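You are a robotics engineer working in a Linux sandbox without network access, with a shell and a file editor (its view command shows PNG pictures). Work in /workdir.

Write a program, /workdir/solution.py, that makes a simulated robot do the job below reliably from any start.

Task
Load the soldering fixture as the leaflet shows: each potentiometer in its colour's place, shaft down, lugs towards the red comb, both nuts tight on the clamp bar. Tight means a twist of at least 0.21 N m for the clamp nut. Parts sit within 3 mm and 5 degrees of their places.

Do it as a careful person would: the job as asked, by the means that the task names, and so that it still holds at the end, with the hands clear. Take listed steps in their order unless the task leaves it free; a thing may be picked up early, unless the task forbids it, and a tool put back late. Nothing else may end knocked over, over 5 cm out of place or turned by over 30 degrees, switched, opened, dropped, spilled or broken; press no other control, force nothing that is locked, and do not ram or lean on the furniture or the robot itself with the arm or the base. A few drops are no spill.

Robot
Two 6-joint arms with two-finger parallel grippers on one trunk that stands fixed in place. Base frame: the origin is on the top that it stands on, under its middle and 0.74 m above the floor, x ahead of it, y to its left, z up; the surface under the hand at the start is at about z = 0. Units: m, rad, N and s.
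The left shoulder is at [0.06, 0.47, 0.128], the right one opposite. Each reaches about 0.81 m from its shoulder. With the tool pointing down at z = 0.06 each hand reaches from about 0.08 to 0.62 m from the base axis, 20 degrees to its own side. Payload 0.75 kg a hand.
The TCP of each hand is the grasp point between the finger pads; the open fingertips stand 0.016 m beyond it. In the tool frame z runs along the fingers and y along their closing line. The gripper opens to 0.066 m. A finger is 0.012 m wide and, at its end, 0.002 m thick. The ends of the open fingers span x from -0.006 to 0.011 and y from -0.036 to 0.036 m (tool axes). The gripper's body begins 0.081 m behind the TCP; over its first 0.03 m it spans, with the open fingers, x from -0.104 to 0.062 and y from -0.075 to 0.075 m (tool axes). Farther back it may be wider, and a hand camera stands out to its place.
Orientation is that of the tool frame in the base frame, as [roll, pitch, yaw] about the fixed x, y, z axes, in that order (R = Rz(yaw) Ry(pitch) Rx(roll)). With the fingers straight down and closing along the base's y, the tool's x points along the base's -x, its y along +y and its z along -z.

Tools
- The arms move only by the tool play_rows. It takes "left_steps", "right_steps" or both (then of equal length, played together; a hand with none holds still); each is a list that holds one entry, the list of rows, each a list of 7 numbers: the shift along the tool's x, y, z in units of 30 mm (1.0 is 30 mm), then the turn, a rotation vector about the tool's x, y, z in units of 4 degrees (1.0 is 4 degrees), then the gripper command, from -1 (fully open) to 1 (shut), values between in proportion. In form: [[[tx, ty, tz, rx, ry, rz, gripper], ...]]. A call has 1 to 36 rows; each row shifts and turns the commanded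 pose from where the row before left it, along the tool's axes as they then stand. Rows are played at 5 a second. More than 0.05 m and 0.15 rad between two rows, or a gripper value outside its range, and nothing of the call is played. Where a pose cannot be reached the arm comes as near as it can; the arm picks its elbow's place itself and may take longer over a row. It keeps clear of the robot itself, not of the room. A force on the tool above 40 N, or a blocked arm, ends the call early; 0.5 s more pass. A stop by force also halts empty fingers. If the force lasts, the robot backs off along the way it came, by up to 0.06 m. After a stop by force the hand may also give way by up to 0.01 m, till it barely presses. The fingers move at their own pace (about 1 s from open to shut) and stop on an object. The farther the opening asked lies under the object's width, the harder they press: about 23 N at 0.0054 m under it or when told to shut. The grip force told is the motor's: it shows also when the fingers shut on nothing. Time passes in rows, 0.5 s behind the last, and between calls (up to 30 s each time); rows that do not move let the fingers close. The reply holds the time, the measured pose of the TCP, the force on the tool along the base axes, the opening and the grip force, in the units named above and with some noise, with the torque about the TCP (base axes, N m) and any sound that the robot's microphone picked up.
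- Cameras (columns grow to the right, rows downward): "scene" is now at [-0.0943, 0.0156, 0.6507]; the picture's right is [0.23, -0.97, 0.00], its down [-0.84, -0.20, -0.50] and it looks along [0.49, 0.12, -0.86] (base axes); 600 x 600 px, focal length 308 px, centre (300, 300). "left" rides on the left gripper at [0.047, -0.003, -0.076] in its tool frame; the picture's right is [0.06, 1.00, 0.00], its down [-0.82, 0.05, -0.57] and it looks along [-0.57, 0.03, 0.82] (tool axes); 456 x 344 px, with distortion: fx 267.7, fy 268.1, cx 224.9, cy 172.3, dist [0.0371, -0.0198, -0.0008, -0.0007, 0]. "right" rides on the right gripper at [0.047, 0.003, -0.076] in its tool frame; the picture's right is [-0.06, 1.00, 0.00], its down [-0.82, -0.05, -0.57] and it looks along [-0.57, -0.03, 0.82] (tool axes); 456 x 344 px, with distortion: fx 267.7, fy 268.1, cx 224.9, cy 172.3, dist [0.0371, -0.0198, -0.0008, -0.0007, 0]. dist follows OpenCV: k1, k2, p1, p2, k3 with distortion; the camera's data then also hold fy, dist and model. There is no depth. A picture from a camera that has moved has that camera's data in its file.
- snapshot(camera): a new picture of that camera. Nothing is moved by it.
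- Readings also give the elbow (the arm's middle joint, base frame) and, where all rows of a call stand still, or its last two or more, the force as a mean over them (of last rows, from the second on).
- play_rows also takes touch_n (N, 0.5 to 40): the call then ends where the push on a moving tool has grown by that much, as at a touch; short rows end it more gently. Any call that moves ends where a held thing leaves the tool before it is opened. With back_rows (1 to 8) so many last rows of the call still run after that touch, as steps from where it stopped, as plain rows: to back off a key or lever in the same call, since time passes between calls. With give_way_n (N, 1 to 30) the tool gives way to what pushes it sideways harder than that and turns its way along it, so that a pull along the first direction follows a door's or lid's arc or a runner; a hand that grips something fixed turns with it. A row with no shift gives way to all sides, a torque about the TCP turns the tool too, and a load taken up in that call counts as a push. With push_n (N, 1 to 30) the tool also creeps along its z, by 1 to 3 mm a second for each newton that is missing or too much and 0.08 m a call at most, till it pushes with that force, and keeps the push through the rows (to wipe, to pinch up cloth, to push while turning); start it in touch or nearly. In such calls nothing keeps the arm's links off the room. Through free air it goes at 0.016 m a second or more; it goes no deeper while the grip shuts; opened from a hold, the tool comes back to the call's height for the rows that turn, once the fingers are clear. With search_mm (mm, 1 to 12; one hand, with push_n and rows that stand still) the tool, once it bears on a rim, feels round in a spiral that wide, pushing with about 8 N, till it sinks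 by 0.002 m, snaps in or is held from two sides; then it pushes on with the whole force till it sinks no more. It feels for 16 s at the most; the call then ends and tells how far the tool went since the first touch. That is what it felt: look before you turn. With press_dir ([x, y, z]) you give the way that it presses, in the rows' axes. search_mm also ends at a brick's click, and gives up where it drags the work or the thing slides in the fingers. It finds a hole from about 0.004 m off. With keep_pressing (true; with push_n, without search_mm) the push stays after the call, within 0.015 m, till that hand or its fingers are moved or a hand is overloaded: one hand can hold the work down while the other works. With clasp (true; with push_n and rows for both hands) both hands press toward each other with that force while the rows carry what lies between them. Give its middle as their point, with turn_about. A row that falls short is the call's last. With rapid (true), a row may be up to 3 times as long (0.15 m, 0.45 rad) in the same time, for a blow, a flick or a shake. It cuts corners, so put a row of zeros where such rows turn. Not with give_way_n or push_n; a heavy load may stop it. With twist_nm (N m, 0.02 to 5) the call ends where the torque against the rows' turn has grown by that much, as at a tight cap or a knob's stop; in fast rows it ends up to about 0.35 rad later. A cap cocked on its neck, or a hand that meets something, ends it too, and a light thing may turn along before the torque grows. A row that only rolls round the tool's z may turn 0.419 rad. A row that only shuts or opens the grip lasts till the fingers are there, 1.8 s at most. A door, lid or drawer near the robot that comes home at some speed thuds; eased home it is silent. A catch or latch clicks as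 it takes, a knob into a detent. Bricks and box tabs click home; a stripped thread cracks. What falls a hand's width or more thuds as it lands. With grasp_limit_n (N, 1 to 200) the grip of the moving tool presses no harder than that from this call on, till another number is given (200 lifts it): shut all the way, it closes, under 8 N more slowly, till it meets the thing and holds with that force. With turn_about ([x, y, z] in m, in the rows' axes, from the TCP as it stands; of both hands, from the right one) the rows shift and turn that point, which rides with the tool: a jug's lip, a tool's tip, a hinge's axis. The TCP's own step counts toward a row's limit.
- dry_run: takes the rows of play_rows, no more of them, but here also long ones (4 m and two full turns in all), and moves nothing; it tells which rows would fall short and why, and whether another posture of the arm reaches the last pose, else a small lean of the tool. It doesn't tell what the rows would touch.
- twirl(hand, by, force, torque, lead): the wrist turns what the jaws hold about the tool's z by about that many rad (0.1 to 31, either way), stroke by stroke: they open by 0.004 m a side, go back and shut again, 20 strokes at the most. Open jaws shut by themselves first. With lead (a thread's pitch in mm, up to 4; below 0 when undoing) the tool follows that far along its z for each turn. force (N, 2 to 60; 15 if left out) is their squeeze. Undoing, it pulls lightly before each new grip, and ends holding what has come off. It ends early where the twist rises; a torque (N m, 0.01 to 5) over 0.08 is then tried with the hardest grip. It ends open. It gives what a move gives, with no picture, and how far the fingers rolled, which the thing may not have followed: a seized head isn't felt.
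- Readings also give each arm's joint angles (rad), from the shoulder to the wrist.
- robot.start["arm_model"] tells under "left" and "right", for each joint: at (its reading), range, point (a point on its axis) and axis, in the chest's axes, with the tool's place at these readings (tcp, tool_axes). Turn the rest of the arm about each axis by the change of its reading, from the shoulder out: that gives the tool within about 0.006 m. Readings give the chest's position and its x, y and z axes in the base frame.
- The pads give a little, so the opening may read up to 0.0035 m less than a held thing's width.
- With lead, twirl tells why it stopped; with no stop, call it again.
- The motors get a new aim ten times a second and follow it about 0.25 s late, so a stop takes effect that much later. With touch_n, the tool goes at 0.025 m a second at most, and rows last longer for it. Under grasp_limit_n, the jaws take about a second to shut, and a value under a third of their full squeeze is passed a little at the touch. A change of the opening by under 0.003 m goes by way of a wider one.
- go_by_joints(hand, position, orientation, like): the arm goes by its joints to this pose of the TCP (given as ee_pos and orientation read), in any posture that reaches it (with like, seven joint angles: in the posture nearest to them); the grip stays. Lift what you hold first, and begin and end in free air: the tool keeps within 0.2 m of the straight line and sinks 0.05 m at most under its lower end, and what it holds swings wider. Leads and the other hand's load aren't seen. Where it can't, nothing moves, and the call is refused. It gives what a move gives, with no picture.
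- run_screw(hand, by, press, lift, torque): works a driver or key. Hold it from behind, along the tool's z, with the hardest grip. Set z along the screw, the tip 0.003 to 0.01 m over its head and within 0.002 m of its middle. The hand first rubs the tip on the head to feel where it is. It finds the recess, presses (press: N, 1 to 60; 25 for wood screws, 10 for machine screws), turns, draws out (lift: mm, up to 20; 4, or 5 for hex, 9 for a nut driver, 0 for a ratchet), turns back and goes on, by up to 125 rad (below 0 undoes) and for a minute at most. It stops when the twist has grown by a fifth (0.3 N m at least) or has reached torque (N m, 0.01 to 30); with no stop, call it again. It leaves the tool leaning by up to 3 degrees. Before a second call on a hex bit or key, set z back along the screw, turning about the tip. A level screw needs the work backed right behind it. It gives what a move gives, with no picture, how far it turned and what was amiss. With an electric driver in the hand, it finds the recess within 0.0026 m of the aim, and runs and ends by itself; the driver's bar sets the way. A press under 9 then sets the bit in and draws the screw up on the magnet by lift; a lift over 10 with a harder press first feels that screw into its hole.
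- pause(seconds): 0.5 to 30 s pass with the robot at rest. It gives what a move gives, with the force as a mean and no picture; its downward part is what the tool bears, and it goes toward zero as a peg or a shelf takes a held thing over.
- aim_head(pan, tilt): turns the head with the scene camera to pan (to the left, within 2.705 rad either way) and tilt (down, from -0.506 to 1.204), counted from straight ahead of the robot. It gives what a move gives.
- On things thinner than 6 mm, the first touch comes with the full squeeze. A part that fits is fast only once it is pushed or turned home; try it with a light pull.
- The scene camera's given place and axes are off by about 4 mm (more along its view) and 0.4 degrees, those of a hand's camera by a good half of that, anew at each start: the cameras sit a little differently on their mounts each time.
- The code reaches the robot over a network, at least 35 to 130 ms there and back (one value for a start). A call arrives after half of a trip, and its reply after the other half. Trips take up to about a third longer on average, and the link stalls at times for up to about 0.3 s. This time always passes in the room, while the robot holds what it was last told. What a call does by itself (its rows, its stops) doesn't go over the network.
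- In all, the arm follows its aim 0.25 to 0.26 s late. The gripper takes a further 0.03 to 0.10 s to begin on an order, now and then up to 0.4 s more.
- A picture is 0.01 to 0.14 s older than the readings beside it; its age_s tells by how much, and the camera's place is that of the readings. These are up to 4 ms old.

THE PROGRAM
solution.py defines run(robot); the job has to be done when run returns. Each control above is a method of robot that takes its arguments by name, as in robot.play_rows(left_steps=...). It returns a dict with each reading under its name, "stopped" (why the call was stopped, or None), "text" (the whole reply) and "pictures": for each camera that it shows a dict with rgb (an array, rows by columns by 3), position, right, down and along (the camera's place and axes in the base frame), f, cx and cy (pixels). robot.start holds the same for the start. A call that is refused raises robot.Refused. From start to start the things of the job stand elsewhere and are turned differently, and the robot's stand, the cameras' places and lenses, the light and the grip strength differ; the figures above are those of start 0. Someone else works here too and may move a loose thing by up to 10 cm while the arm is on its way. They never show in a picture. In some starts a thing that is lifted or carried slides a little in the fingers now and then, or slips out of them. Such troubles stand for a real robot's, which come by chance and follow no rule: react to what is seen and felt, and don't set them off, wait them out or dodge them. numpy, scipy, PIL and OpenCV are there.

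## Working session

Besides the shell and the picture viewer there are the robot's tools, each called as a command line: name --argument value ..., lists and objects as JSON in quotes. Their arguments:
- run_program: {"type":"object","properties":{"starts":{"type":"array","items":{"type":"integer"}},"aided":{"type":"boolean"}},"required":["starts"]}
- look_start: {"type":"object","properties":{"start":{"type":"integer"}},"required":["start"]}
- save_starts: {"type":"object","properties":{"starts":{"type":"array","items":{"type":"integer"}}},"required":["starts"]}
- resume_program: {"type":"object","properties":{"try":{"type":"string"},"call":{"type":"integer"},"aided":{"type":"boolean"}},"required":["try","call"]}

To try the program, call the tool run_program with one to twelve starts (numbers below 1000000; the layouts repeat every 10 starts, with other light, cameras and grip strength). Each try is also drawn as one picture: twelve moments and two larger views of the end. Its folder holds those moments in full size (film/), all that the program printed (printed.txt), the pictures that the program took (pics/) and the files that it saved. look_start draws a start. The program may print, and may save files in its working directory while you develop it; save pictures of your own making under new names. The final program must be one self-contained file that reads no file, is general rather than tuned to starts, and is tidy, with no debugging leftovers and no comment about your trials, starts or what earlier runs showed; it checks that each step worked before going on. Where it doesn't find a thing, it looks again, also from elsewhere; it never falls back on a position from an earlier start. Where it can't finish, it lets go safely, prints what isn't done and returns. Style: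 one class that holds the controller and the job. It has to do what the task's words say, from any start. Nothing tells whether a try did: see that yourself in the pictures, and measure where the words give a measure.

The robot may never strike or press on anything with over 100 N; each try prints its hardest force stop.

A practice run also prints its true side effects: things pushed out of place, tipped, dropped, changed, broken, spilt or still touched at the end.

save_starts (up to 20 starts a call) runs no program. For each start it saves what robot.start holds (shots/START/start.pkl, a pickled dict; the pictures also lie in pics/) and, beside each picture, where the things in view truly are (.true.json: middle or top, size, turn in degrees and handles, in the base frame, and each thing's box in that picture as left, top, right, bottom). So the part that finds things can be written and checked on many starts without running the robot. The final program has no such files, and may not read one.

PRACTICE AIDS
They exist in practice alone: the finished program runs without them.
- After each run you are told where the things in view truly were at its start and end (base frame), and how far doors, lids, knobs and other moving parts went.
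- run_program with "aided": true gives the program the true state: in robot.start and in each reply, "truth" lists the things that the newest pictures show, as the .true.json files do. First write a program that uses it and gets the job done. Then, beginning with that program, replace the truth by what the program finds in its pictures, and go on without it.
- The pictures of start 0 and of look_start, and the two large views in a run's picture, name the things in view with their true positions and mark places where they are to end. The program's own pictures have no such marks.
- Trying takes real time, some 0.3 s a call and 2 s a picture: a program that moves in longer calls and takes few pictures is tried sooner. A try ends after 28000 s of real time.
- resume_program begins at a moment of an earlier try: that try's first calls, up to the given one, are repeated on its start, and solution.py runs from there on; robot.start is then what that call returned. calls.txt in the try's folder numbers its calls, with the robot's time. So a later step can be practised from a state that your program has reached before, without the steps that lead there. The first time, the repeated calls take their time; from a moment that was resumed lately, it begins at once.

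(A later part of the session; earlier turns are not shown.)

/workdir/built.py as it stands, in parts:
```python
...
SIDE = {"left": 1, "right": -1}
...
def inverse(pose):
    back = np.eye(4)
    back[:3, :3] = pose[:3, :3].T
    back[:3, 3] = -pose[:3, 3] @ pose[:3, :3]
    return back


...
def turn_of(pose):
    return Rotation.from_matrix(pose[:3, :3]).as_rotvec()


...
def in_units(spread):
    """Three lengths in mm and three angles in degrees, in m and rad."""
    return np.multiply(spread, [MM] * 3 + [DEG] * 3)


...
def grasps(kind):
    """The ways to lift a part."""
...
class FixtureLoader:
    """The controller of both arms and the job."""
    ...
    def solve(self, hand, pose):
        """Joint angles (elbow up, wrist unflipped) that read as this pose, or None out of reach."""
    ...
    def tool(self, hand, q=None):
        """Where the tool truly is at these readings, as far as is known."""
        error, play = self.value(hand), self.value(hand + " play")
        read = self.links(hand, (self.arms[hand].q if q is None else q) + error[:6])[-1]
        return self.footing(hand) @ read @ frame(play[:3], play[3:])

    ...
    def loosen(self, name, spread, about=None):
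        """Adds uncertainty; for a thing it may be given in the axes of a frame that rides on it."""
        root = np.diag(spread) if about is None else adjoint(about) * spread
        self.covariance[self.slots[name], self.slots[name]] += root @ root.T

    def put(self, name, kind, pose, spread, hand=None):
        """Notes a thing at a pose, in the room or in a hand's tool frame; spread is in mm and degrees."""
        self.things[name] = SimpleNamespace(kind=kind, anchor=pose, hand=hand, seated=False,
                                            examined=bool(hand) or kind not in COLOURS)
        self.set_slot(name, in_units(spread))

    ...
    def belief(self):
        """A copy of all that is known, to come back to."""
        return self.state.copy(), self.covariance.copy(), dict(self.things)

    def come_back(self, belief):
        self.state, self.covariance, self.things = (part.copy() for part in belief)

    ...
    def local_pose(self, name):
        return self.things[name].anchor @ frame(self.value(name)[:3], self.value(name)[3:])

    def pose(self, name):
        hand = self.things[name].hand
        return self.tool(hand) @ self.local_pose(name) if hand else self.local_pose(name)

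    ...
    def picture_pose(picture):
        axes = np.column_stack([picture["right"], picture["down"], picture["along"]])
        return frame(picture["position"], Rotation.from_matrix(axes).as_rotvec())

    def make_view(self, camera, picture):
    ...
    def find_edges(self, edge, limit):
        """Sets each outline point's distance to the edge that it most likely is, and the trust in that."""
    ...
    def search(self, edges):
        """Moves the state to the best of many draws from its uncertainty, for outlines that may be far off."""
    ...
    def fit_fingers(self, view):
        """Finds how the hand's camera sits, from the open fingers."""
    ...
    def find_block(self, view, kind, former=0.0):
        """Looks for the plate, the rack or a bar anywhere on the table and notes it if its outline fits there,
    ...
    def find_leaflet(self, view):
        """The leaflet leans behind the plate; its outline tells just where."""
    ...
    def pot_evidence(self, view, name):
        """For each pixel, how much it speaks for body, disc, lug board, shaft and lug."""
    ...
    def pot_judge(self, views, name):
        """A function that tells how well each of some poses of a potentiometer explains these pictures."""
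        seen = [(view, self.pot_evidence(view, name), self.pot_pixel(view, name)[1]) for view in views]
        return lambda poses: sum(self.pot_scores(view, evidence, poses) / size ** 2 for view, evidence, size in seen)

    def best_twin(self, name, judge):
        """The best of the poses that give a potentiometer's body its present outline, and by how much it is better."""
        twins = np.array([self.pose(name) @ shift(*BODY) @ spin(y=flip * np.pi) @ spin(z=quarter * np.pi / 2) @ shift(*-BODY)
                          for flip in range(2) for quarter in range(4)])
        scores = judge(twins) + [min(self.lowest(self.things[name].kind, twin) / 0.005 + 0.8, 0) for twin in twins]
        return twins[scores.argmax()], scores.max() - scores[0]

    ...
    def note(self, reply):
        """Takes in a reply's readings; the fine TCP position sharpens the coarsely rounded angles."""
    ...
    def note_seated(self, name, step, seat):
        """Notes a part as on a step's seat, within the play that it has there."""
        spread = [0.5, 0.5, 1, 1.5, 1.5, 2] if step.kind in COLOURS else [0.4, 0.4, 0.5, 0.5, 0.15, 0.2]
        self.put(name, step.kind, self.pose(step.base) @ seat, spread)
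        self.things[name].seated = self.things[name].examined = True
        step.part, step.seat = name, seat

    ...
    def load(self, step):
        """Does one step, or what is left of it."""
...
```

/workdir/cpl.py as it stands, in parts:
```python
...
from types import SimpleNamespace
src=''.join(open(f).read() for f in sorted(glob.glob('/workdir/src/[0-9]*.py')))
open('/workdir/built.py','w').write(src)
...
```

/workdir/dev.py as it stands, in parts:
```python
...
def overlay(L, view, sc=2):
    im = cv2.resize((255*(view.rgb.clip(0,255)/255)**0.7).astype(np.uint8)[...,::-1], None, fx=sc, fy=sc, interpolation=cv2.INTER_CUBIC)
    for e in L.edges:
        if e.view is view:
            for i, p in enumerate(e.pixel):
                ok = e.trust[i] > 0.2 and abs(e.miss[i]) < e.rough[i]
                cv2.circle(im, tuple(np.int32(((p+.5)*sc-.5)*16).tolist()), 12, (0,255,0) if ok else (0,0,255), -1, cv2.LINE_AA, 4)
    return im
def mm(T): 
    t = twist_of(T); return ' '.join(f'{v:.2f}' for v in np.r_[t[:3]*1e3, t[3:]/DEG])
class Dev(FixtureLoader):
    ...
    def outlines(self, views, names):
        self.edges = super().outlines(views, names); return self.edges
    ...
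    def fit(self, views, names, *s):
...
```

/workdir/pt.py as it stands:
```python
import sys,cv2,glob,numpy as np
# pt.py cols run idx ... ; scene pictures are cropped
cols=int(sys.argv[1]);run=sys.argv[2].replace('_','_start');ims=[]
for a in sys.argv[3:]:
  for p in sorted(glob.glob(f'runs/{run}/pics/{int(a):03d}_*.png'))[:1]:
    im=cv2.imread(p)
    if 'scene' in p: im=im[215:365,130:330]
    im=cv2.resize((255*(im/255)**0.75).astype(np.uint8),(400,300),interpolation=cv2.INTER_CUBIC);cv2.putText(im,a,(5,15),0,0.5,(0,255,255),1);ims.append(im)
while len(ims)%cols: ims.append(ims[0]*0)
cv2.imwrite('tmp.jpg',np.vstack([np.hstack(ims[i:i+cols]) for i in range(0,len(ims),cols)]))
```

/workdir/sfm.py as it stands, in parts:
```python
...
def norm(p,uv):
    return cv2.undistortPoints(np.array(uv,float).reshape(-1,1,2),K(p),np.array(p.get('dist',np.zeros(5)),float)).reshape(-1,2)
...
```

```bash
cd /workdir; cat > hp.py <<'E'
import pickle,json,glob,sys
import importlib.util
src=''.join(open(f).read() for f in sorted(glob.glob('/workdir/src/[0-9]*.py')))+open('dev.py').read()
exec(src)
class R:
    start=pickle.load(open('shots/83/start.pkl','rb'));calls=0;t=0
def pic(i,run='052_start83'):
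    p=glob.glob(f'runs/{run}/pics/{i:03d}_*.png')[0];j=json.load(open(p.replace('png','json')));j['rgb']=cv2.imread(p)[...,::-1];return j
L=FixtureLoader(R);L.note(R.start)
for h in SIDE: L.fit_fingers(L.make_view(h,R.start['pictures'][h]))
v=L.make_view('scene',R.start['pictures']['scene']);L.find_block(v,'plate');L.put('plate','plate',L.pose('plate'),[0]*6);L.find_leaflet(v);L.find_block(v,'rack')
L.note_seated('nest',L.todo[0],L.todo[0].seats[0]);L.note_seated('comb',L.todo[1],L.todo[1].seats[0])
b0=L.belief();ims=[]
for i in (429,502,537):
    L.come_back(b0);p=pic(i);arm=L.arms['left']
    arm.q=L.solve('left',L.picture_pose(p)@inverse(arm.mount));arm.opening=0.0152
    want=L.pose('nest')@L.todo[2].seats[0]
    gs=sorted(grasps('green'),key=lambda g:np.linalg.norm(turn_of(inverse(want@g.pose)@L.tool('left'))))[:3]
    for g in gs:
        b=L.belief();L.put('g','green',inverse(g.pose),[0]*6,'left');L.things['g'].pinch=g.pinch;L.things['g'].examined=True
        L.loosen('g',in_units([0.7,0.25,0.5,0.3,0.8,0.3]),g.pinch)
        v=L.make_view('left',p);m=L.fit([v],['g'],['g']).get('g',0);j=L.pot_judge([v],'g');tw,gain=L.best_twin('g',j)
        print(i,mm(g.pose),'match',round(m,2),'gain',round(gain,2),'own',j(L.pose('g')[None]),'twin',mm(inverse(L.pose('g'))@tw),'moved',mm(g.pose@L.local_pose('g')))
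        L.edges=L.outlines([v],['g'])
        for e in L.edges: L.find_edges(e,1);e.miss=e.gap
        ims.append(overlay(L,v,4)[100:700,600:1200]);ev=L.pot_evidence(v,'g')
        L.come_back(b)
    ims.append(cv2.resize(np.uint8(np.clip(ev[[0,2,4]].transpose(1,2,0)*60+120,0,255))[25:175,150:300],(600,600)))
cv2.imwrite('tmp.jpg',cv2.resize(np.vstack([np.hstack(ims[i:i+4]) for i in (0,4,8)]),None,fx=0.6,fy=0.6,interpolation=cv2.INTER_AREA))
E
python hp.py
```

```text
429 -0.00 -7.14 36.88 -97.52 97.52 45.48 match 0.2 gain 0.0 own [0.82] twin 0.00 0.00 -0.00 0.00 0.00 0.00 moved -0.00 -0.00 0.00 0.00 0.00 0.00Traceback (most recent call last):
  File "/workdir/hp.py", line 20, in <module>
    b=L.belief();L.put('g','green',inverse(g.pose),[0]*6,'left');L.things['g'].pinch=g.pinch;L.things['g'].examined=True
                 ~~~~~^^^^^^^^^^^^^^^^^^^^^^^^^^^^^^^^^^^^^^^^^^
  File "<string>", line 485, in put
  File "<string>", line 474, in set_slot
  File "<string>", line 479, in loosen
ValueError: operands could not be broadcast together with shapes (0,0) (6,6) (0,0) 
```

View /workdir/tmp.jpg

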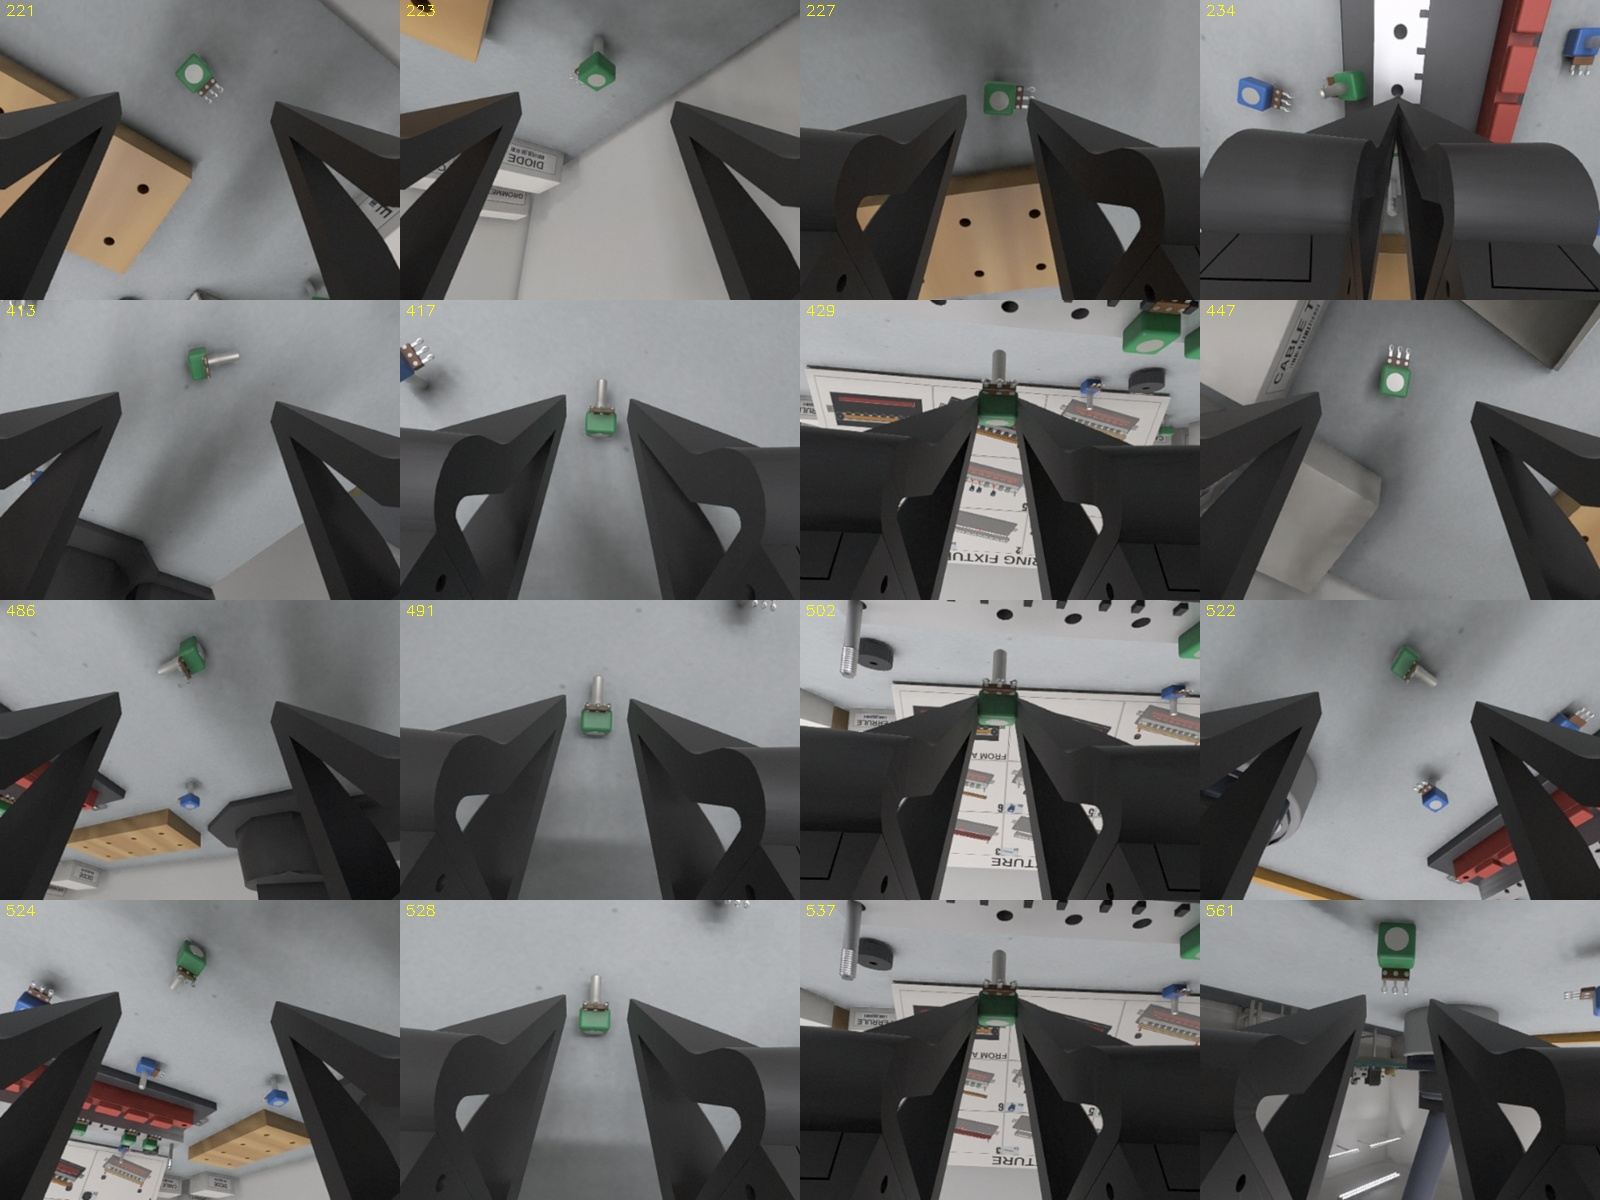

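```bash
cd /workdir; sed -i "s/^b0=L.belief();ims=\[\]/L.put('g','green',np.eye(4),[0]*6);b0=L.belief();ims=[]/" hp.py; python hp.py; grep -n "def pot_shape\|def pot_model\|COLOURS\|colour" src/10_shapes.py
```

```text
429 -0.00 -7.14 36.88 -97.52 97.52 45.48 match 0.2 gain 0.0 own [0.82] twin 0.00 0.00 -0.00 0.00 0.00 0.00 moved -0.00 -0.00 0.00 0.00 0.00 0.00
429 -0.00 -9.05 38.99 -97.52 97.52 45.48 match 0.36 gain 0.06 own [0.42] twin 0.00 0.00 52.00 -180.00 -0.00 -0.00 moved 0.00 0.00 0.00 0.00 0.00 0.00
429 -0.00 -9.05 34.99 -97.52 97.52 45.48 match 0.38 gain 0.01 own [0.77] twin 0.00 0.00 0.00 0.00 0.00 90.00 moved -0.00 -0.00 0.00 0.00 0.00 0.00
502 -0.00 -7.14 36.88 -97.52 97.52 45.48 match 0.4 gain 0.05 own [0.66] twin 0.00 0.00 0.00 0.00 -0.00 90.00 moved -0.00 -0.00 0.00 0.00 0.00 0.00
502 -0.00 -9.05 38.99 -97.52 97.52 45.48 match 0.41 gain 0.09 own [0.38] twin -0.00 -0.00 52.00 -180.00 -0.00 -0.00 moved 0.00 0.00 0.00 0.00 0.00 0.00
502 -0.00 -9.05 34.99 -97.52 97.52 45.48 match 0.47 gain 0.12 own [0.61] twin -0.00 0.00 52.00 -180.00 -0.00 -0.00 moved -0.00 -0.00 0.00 0.00 0.00 0.00
537 -0.00 -7.14 36.88 -97.52 97.52 45.48 match 0.36 gain 0.0 own [0.69] twin 0.00 0.00 0.00 0.00 0.00 0.00 moved -0.00 -0.00 0.00 0.00 0.00 0.00
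537 -0.00 -9.05 38.99 -97.52 97.52 45.48 match 0.5 gain 0.09 own [0.37] twin -0.00 -0.00 52.00 127.28 127.28 0.00 moved 0.00 0.00 0.00 0.00 0.00 0.00
537 -0.00 -9.05 34.99 -97.52 97.52 45.48 match 0.44 gain 0.04 own [0.75] twin -0.00 -0.00 52.00 -180.00 -0.00 -0.00 moved -0.00 -0.00 0.00 0.00 0.00 0.00
93:    for colour in COLOURS:
94:        shapes[colour] = shape([(box((-8, 8), (-8, 8), (SHAFT, POT_TOP), 1.5), colour)],
95:                               [(disc(0, 0, POT_TOP, 10), "not " + colour)],
```

View /workdir/tmp.jpg

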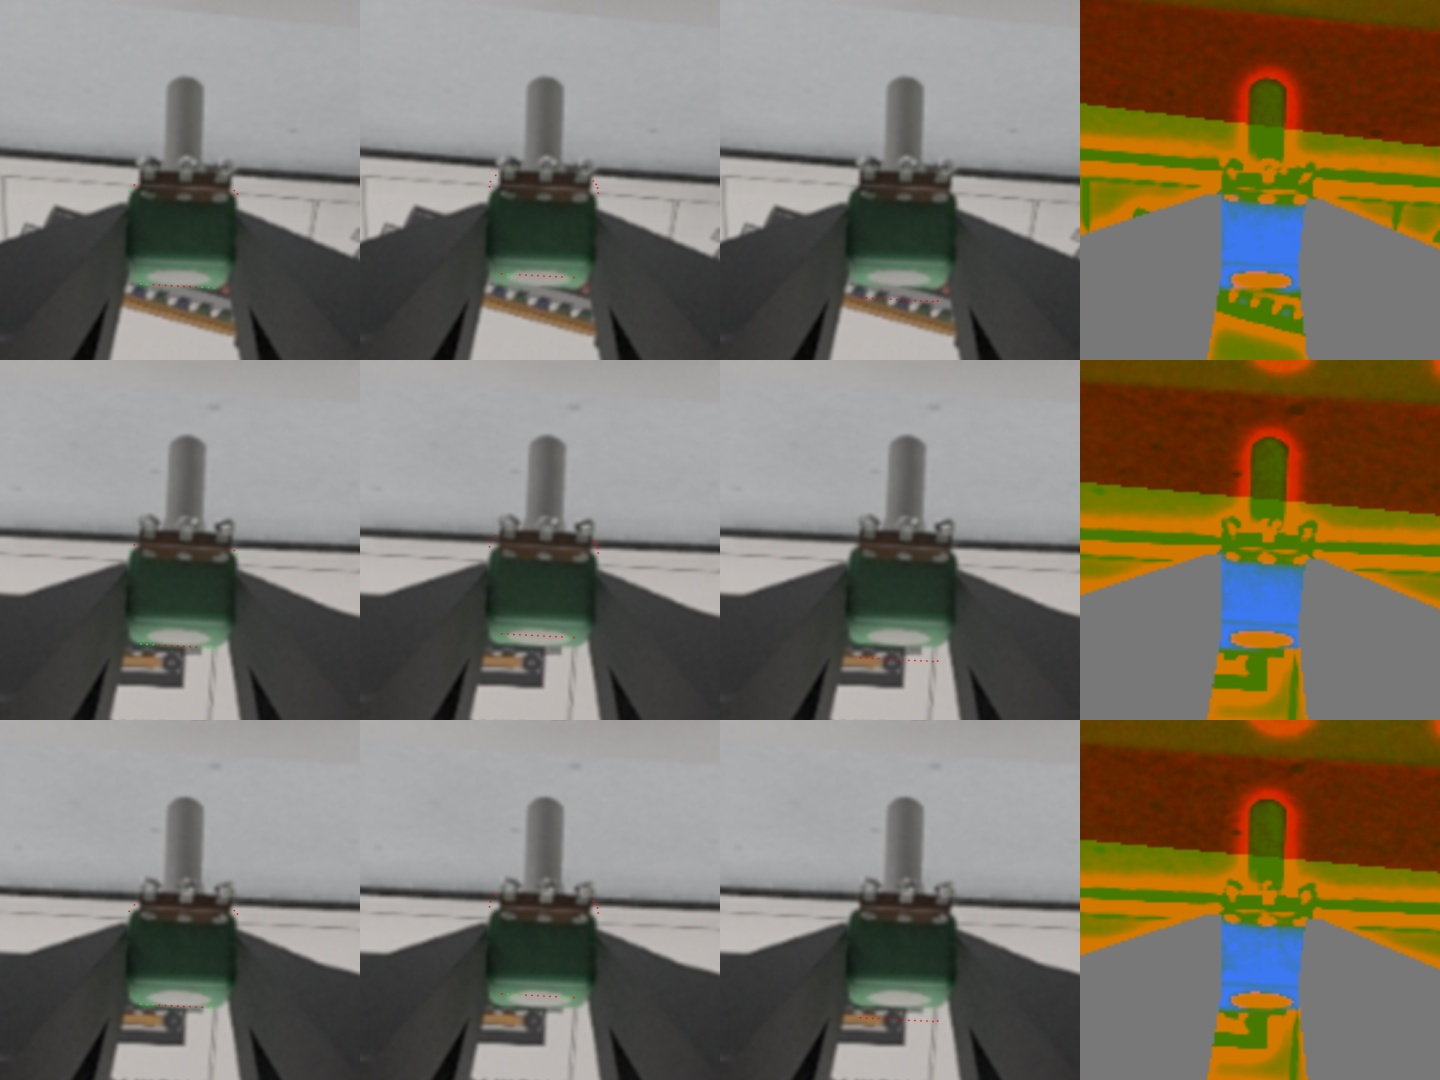

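```bash
cd /workdir; sed -n 90,99p src/10_shapes.py; python - <<'E'
import glob,re,collections,numpy as np
from scipy.spatial.transform import Rotation
res=collections.defaultdict(list)
for f in sorted(glob.glob('runs/0[345]*/out.txt')):
    if int(f[5:8])<36: continue
    ls=open(f).read().splitlines()
    for i,l in enumerate(ls):
        m=re.search(r'plan (green|blue) \d+ (?:\S+ ){6}left grasp ((?:\S+ ){6})seat',l)
        if not m: continue
        g=np.array(m.group(2).split(),float);Rm=Rotation.from_rotvec(g[3:],degrees=True).as_matrix()
        cam=Rm@np.array([0.047,0,-0.076])+g[:3]/1e3-[0,0,0.026];cam/=np.linalg.norm(cam)
        key=(int(round(np.degrees(np.arctan2(cam[1],cam[0]))/45)*45)%360,int(round(np.degrees(np.arcsin(cam[2]))/10)*10))
        out='?';fm=[]
        for x in ls[i+1:]:
            if 'in hand' in x:
                mm_=re.search(r"'(?:green|blue) \d+': ([\d.]+)",x)
            if 'trouble' in x: out=x[9:45].replace('green ','').replace('blue ','');break
            if 'CHECKPOINT advance' in x: out='ok';break
        res[key].append(out)
for k in sorted(res): print(k,dict(collections.Counter(res[k])))
E
```

```text
        face = box((-0.153, 0.153), (-width / 2, width / 2), (height - 1e-5, height))
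        marks = holes(PLACES_X, 0, 7.2) + holes(studs, 0, 6.4) + [(apply(inverse(rolled("nest", quarter)), face) / MM, "shiny")]
        shapes["nest", quarter] = shape([], nest_marks + marks, [nest])
    for colour in COLOURS:
        shapes[colour] = shape([(box((-8, 8), (-8, 8), (SHAFT, POT_TOP), 1.5), colour)],
                               [(disc(0, 0, POT_TOP, 10), "not " + colour)],
                               unseen=[cylinder(0, 0, (0, SHAFT), 6), box((-6.5, 6.5), (-20, -8), (20, 21.5))])
    for s in ENDS:
        corners = [(2.6 + x * (5.2 + 0.2 * up), s * y, 16 - up)
                   for x in ENDS for up in (0, 36) for y in (0.04 * up, 0.5 + 0.44 * up)]
(0, 20) {'ok': 1}
(0, 50) {'ok': 2}
(0, 60) {'ok': 23, 'the left arm stopped: FAULT: the hel': 1}
(0, 70) {'ok': 19, 'the part has been moved': 1}
(0, 80) {'ok': 6}
(0, 90) {'ok': 3}
(90, 60) {'the part has been moved': 1, 'ok': 8, 'the left arm stopped: FAULT: the hel': 1}
(90, 70) {'ok': 5}
(90, 80) {'ok': 9, 'the left hand did not get where it w': 1}
(180, 50) {'ok': 6, 'the fingers did not shut on the gree': 1, 'the left arm stopped: stopped in row': 1}
(180, 60) {'ok': 118, 'the part has been moved': 4, 'the left arm stopped: FAULT: the hel': 8}
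(180, 70) {'ok': 12, 'the potentiometer for place 3 d': 1}
(180, 80) {'ok': 4}
(270, 10) {'the part has shifted in the fi': 2}
(270, 40) {'ok': 2}
(270, 60) {'ok': 34}
(270, 70) {'ok': 20}
(270, 80) {'ok': 10}
(270, 90) {'ok': 3}
```

```bash
cd /workdir; python - <<'E'
import os
L=[l.split() for l in open('runs/052_start87/calls.txt')]
print([ (l[0],l[1]) for l in L if l[3]=='pause'])
f=sorted((x for x in os.listdir('runs/052_start87/pics') if x.endswith('.png')),key=lambda s:int(s.split('_')[0]))
print(' '.join(x[:-4].replace('_left','l').replace('_right','r').replace('_scene','s') for x in f[-75:]))
E
sed -n 826,853p runs/051_start76/out.txt | cut -c1-260; cat src/30_motion.py
```

```text
[('95', '156.6'), ('106', '176.9'), ('422', '736.3'), ('521', '898.2'), ('575', '988.4'), ('699', '1212.9')]
368l 371l 380l 383l 385l 389l 396l 398l 409l 413l 415l 418l 430l 432l 441l 450l 453l 455l 458l 462r 463s 467s 468s 470l 472l 474l 476l 478l 481r 482s 492r 493s 502l 503s 516l 517r 518s 520l 521r 522s 526l 527r 528s 532l 536l 546l 548l 563l 578s 581l 583l 586l 597l 599l 612l 636s 639r 646r 653l 663l 665l 714l 716l 719l 729l 732l 751s 754l 803l 901l 955l 969l 979l 981l 983l
[529 875s] plan nut 10 201.53 163.38 0.03 0.01 0.00 -0.02 left grasp 0.00 0.00 21.00 155.88 90.00 -0.00 seat 1.0
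[529 875s]   route left 0.018000000000000002 3 [201.54 163.38  49.03] [-1.15  0.12  2.06  0.01  0.97  0.92] 0.5
[530 882s]   glide l 21  dq [ 2.86 -5.67  1.05  1.44 -6.2   1.22] miss mm [ 1.63 -0.69  1.68] F [0.3, 0.0, 1.6]
[531 884s]   grip left 0.0404 0.04 0.0
[532 884s]   fit 178 ['left'] {'plate': 1.0, 'nut 10': 0.91} dl 0.50 0.39 -0.11 0.06 0.08 -0.02
[533 886s]   glide l 5  dq [-0.85 -2.18 -0.09  1.19 -1.65  2.67] miss mm [ 0.14 -0.59  0.77] F [0.9, -0.2, 1.3]
[534 886s]   glide l 1  dq [-0.49 -2.66  0.56 -0.08 -0.7  -4.91] miss mm [-0.08 -0.26  0.78] F [-0.7, -0.7, 2.3]
[535 887s]   glide l 1  dq [ 0.11  3.35  0.33 -1.87  0.13  3.2 ] miss mm [-0.44  0.37 -1.22] F [-0.5, 0.2, 1.4]
[536 888s]   glide l 1  dq [-1.9   3.85 -0.11  5.42 -0.28 -4.76] miss mm [ 0.04  0.35 -1.28] F [0.6, -2.1, -2.0]
[537 889s]   glide l 1  dq [ 0.25  3.26  0.08  0.13 -0.3   0.61] miss mm [-0.04  0.34 -1.13] F [1.0, -2.6, -2.3]
[538 890s]   glide l 1  dq [-0.03  2.28  0.59  0.33  0.9  -0.61] miss mm [-0.23  0.61 -0.91] F [0.2, -1.3, -1.6]
[538 890s]  settled 0.51 -0.48 0.92 0.01 0.39 -0.02
[539 891s]   grip left 0 0.0268 32.7
[540 893s]   glide l 5  dq [ 0.18  3.11 -3.46 -1.49  0.93  0.3 ] miss mm [ 0.17 -0.85 -0.2 ] F [-1.7, -0.2, -2.6]
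[540 893s]   route left 0.018000000000000002 3 [351.85 276.05 102.82] [-0.6   0.06  1.93  0.01  1.15 -1.67] 0.5
[541 901s]   glide l 30  dq [ 5.65 -3.49 -0.74 -1.69 -4.03  8.22] miss mm [1.87 0.75 1.43] F [-3.2, 1.9, 0.8]
[542 901s]   fit 179 ['left'] {'plate': 0.94, 'rack': 1.0, 'nest': 0.82, 'nut 10': 0.97, 'clamp': 0.97} dl 0.33 -0.17 -0.14 -0.07 -0.06 0.05 | in hand -1.45 -2.44 0.27 -0.19 -0.05 -0.21
[543 903s]   glide l 5  dq [-3.64 -7.37  4.51  0.65 -4.41  4.65] miss mm [-0.96 -0.74  1.36] F [1.0, 0.9, 1.9]
[544 903s]   fit 180 ['left'] {'plate': 0.98, 'rack': 1.0, 'comb': 0.95, 'nest': 0.96, 'green 2': 0.9, 'nut 10': 0.99, 'clamp': 0.94} dl 0.22 -0.06 0.17 -0.06 -0.06 -0.04 | in hand -0.03 -0.03 -0.08 0.08 -0.09 -0.16
[545 904s]   glide l 1  dq [ 0.41  1.18  1.27 -3.32  2.76  1.4 ] miss mm [-1.09  0.22 -0.76] F [-1.9, 1.0, 0.7]
[546 905s]   glide l 1  dq [-0.31  1.43  0.02 -0.    4.84 -3.75] miss mm [-0.9   0.5  -0.51] F [-1.8, 1.4, 0.0]
[547 906s]   glide l 1  dq [-2.03  3.74  0.17  2.78 -2.38 -7.41] miss mm [ 0.11 -0.35 -1.35] F [1.9, -0.8, -2.0]
[548 907s]   glide l 1  dq [ 0.25  3.05 -1.44  2.9  -0.35 -1.81] miss mm [ 0.7   0.24 -0.68] F [2.8, -1.3, -1.3]
[549 908s]   glide l 1  dq [-0.41  1.33  0.43 -0.66 -1.32 -2.57] miss mm [-0.09 -0.26 -0.58] F [3.6, -1.1, -0.6]
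[549 908s]  settled 0.13 0.28 -0.63 -0.27 0.32 0.14
   !! play_rows ['t: 909.3', 'stops so far: 1, the hardest at 40 N', 'stopped in row 5 (left hand): the force on the tool passed its limit at 40 N (the readings are from after the stop); the commanded pose is now the measured one']
trouble: the left arm stopped: stopped in row 5 (left hand): the force on the tool passed its limit at 40 N (the readings are from after the stop); the commanded pose is now the measured one
[550 909s] CHECKPOINT recover 550
    # ------------------------------------------------------------------ moving

    def note(self, reply):
        """Takes in a reply's readings; the fine TCP position sharpens the coarsely rounded angles."""
        for hand, arm in self.arms.items():
            q = arm.signs * np.array(reply[hand + "_joint angles"])[arm.joints]
            read, tcp, twists = self.read_pose(reply, hand), self.links(hand, q)[-1], self.joint_twists(hand, q)
            rows = np.vstack([12 * (twists[:3] + np.cross(twists[3:].T, tcp[:3, 3]).T), twists[3:], np.eye(6)])
            misses = np.r_[12 * (read - tcp)[:3, 3], turn_of(read @ inverse(tcp)), np.zeros(6)]
            arm.q = q + np.linalg.lstsq(rows, misses, rcond=None)[0]
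            arm.opening, arm.push = reply[hand + "_opening"], reply[hand + "_wrist_force"][2]
            arm.twist = reply[hand + "_wrist_torque"][2]
        return reply

    def play(self, hand, aims):
        """Commands these joint angles, one set a row; a row that would be too long is split. False if rows fell short."""
        arm = self.arms[hand]
        rows, ends, whole = [], [], True
        for aim in aims:
            start = ends[-1] if ends else arm.aim
            step = inverse(self.links(hand, start)[-1]) @ self.links(hand, aim)[-1]
            parts = int(max(np.linalg.norm(step[:3, 3]) / 0.046, np.linalg.norm(turn_of(step)) / 0.14)) + 1
            if np.array_equal(aim[:5], start[:5]):
                parts = int(abs(aim[5] - start[5]) / 0.4) + 1
            for part in range(1, parts + 1):
                before = ends[-1] if ends else arm.aim
                ends.append(start + (aim - start) * part / parts)
                step = inverse(self.links(hand, before)[-1]) @ self.links(hand, ends[-1])[-1]
                rows.append(np.r_[step[:3, 3] / 0.03, turn_of(step) / (4 * DEG), arm.grip].round(9).tolist())
        for first in range(0, len(rows), 36):
            reply = self.note(self.robot.play_rows(**{hand + "_steps": [rows[first:first + 36]]}))
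            arm.aim = ends[first:first + 36][-1]
            if reply["stopped"] or "out of reach" in reply["text"]:
                self.guess_aim(hand)
                whole = False
            if reply["stopped"]:
                raise RuntimeError(f"the {hand} arm stopped: {reply['stopped']}")
        return whole

    def guess_aim(self, hand):
        """Notes that the arm's aim is known only roughly, as after a stop."""
        arm = self.arms[hand]
        arm.aim = arm.q - (self.lag(hand, arm.q, True) + self.lag(hand, arm.q, False)) / 2
        arm.aim_known = False

    def regain_aim(self, hand):
        """Gives the arm an aim that is known exactly, about where it is; for free air."""
        arm = self.arms[hand]
        self.guess_aim(hand)
        pose = self.links(hand, arm.aim)[-1]
        readings = np.zeros(7)
        readings[arm.joints] = arm.signs * arm.aim
        self.note(self.robot.go_by_joints(hand=hand, position=pose[:3, 3].tolist(), like=readings.tolist(),
                                          orientation=Rotation.from_matrix(pose[:3, :3]).as_euler("xyz").tolist()))
        arm.aim_known = True

    def lag(self, hand, q, rising):
        """How far each joint comes to rest off its aim, by the way that it came; the shoulder's grows with its load."""
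        _, shoulder, elbow, _, wrist, tcp = self.links(hand, np.r_[0, q[1:]])
        lever = np.dot((0.3, 0.45, 0.25), [link[0, 3] - shoulder[0, 3] for link in (elbow, wrist, tcp)])
        sag = np.eye(6)[1] * max(lever, 0.08)
        weight = np.array([0, 0.008, 0.014, 0, 0, 0]) * (self.load_of(hand) == "nest")
        return self.arms[hand].learnt + weight + np.where(rising, self.RISING_LAG + 0.015 * sag, self.FALLING_LAG + 0.108 * sag)

    def slack(self, hand):
        """How far each joint's aim has to go before the joint turns back."""
        return self.lag(hand, self.arms[hand].q, False) - self.lag(hand, self.arms[hand].q, True)

    def glide(self, hand, path, touching=False):
        """Drives the joints along a path of one set of angles a row, and learns their lag unless they may touch."""
        arm = self.arms[hand]
        q, aim, rising, slack = arm.q, arm.aim, arm.rising, self.slack(hand)
        aims, moved = [], np.zeros(6, bool)
        for goal in path:
            moving = np.abs(goal - q) > np.where((goal > q) == rising, 1e-4, 0.05 * slack)
            turning = moving & ((goal > q) != rising)
            rising = rising ^ turning
            if turning.any():
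                aim = np.where(turning, q - self.lag(hand, q, rising), aim)
                aims.append(aim)
            q = np.where(moving, goal, q)
            aim = np.where(moving, q - self.lag(hand, q, rising), aim)
            aims.append(aim)
            moved |= moving
        arm.rising = rising
        whole = self.play(hand, aims)
        if not touching and np.linalg.norm((self.tool(hand) - self.tool(hand, q))[:3, 3]) > 0.022:
            raise RuntimeError(f"the {hand} hand did not get where it was sent")
        if whole and not touching and arm.push < self.TOUCH:
            surprise = moved * (arm.q - arm.aim - self.lag(hand, arm.q, rising))
            arm.learnt = arm.learnt + 0.5 * np.clip(surprise, -0.02, 0.02)

    def line(self, hand, pose, pace=0.012, touching=False):
        """Moves the tool straight to a pose nearby."""
        start = self.tool(hand)
        step, turn = (pose - start)[:3, 3], turn_of(inverse(start) @ pose)
        rows = max(np.linalg.norm(step), 0.15 * np.linalg.norm(turn)) / pace
        path = [self.joints_for(hand, shift(*share * step) @ start @ frame(turn=share * turn)) for share in ramp(rows)]
        if any(q is None for q in path):
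            raise RuntimeError(f"the {hand} hand cannot reach along a line")
        self.glide(hand, path, touching)

    def lift(self, hand, height):
        """Raises the arm's aim straight up, wherever it lies, as far as the arm reaches and its links stay clear."""
        arm, room = self.arms[hand], self.room(hand)
        start, least = self.links(hand, arm.aim)[-1], min(self.gaps(hand, arm.aim, room, arm.opening)[0], 6 * MM) - 2 * MM
        aims = (self.solve(hand, shift(z=share * height) @ start) for share in ramp(height / 0.01))
        self.play(hand, takewhile(lambda aim: aim is not None and self.gaps(hand, aim, room, arm.opening)[0] > least, aims))

    def roll(self, hand, angle):
        """Rolls the wrist briskly to this angle of its joint."""
        arm = self.arms[hand]
        arm.rising = np.r_[arm.rising[:5], angle > arm.aim[5]]
        self.play(hand, [np.r_[arm.aim[:5], angle]])

    def grip(self, hand, opening):
        """Opens the fingers so far, or shuts them for an opening of zero."""
        arm = self.arms[hand]
        arm.grip = 1 - 2 * opening / FULL_OPENING
        self.play(hand, [arm.aim])

    def rates(self, hand, key):
        """How each joint moves a frame that rides on the tool, in that frame's axes."""
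        to_key = inverse(self.tool(hand) @ key) @ self.footing(hand)
        return adjoint(to_key) @ self.joint_twists(hand, self.arms[hand].q + self.value(hand)[:6])

    def correction(self, hand, key, goal, tolerance):
        """Joint steps that bring a frame on the tool to a goal. A joint stays if moving it would blur more than
        it mends, as after a turn back."""
        arm, slack, scale = self.arms[hand], self.slack(hand), in_units(tolerance)
        rows = self.rates(hand, key) / scale[:, None]
        wanted = twist_of(inverse(self.tool(hand) @ key) @ goal) / scale
        options = []
        for used in map(np.array, product((False, True), repeat=6)):
            step = np.zeros(6)
            step[used] = np.linalg.lstsq(rows[:, used], wanted, rcond=None)[0]
            blur = used * np.where((step > 0) == arm.rising, 8e-4, 1.2e-3 + 0.06 * slack)
            options.append((np.sum((wanted - rows @ step) ** 2) + np.sum((rows * blur) ** 2) + used.any(), step))
        return min(options, key=lambda option: option[0])[1]

    def settle(self, hand, key, goal, tolerance):
        """Nudges the joints till a frame on the tool is about at a goal. Returns how far off it stays."""
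        for count in range(10):
            step, miss = self.correction(hand, key, goal, tolerance), np.linalg.norm((self.tool(hand) @ key - goal)[:3, 3])
            if not step.any() or self.arms[hand].push > 2 * self.TOUCH or miss < (count - 3) * 0.9 * MM or count == 9:
                return miss
            self.glide(hand, [self.arms[hand].q + step])
```

```bash
cd /workdir; sed -i 's/im=im\[215:365,130:330\]/im=im[170:395,130:430]/' pt.py; python pt.py 4 052_87 536 546 548 563 578 586 597 599 612 636 639 653; sed -n 573,612p runs/052_start87/calls.txt | awk '{printf "%s %s %s| ", $1,$2,substr($4,1,4)}'
```

```text
573 984.9 play| 574 986.8 play| 575 988.4 paus| 576 989.8 play| 577 990.6 go_b| 578 995.9 play| 579 996.9 play| 580 998.7 play| 581 1000.6 play| 582 1002.0 play| 583 1003.5 play| 584 1004.9 play| 585 1006.3 play| 586 1007.7 play| 587 1009.1 play| 588 1010.5 play| 589 1011.5 play| 590 1014.4 play| 591 1017.4 play| 592 1017.5 snap| 593 1023.0 play| 594 1026.8 play| 595 1026.9 snap| 596 1028.7 play| 597 1029.7 play| 598 1030.7 play| 599 1031.9 play| 600 1033.7 play| 601 1039.5 play| 602 1039.6 snap| 603 1041.7 play| 604 1043.3 play| 605 1044.3 play| 606 1046.3 play| 607 1052.9 play| 608 1058.5 play| 609 1058.6 snap| 610 1060.8 play| 611 1061.8 play| 612 1062.8 play| 
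```

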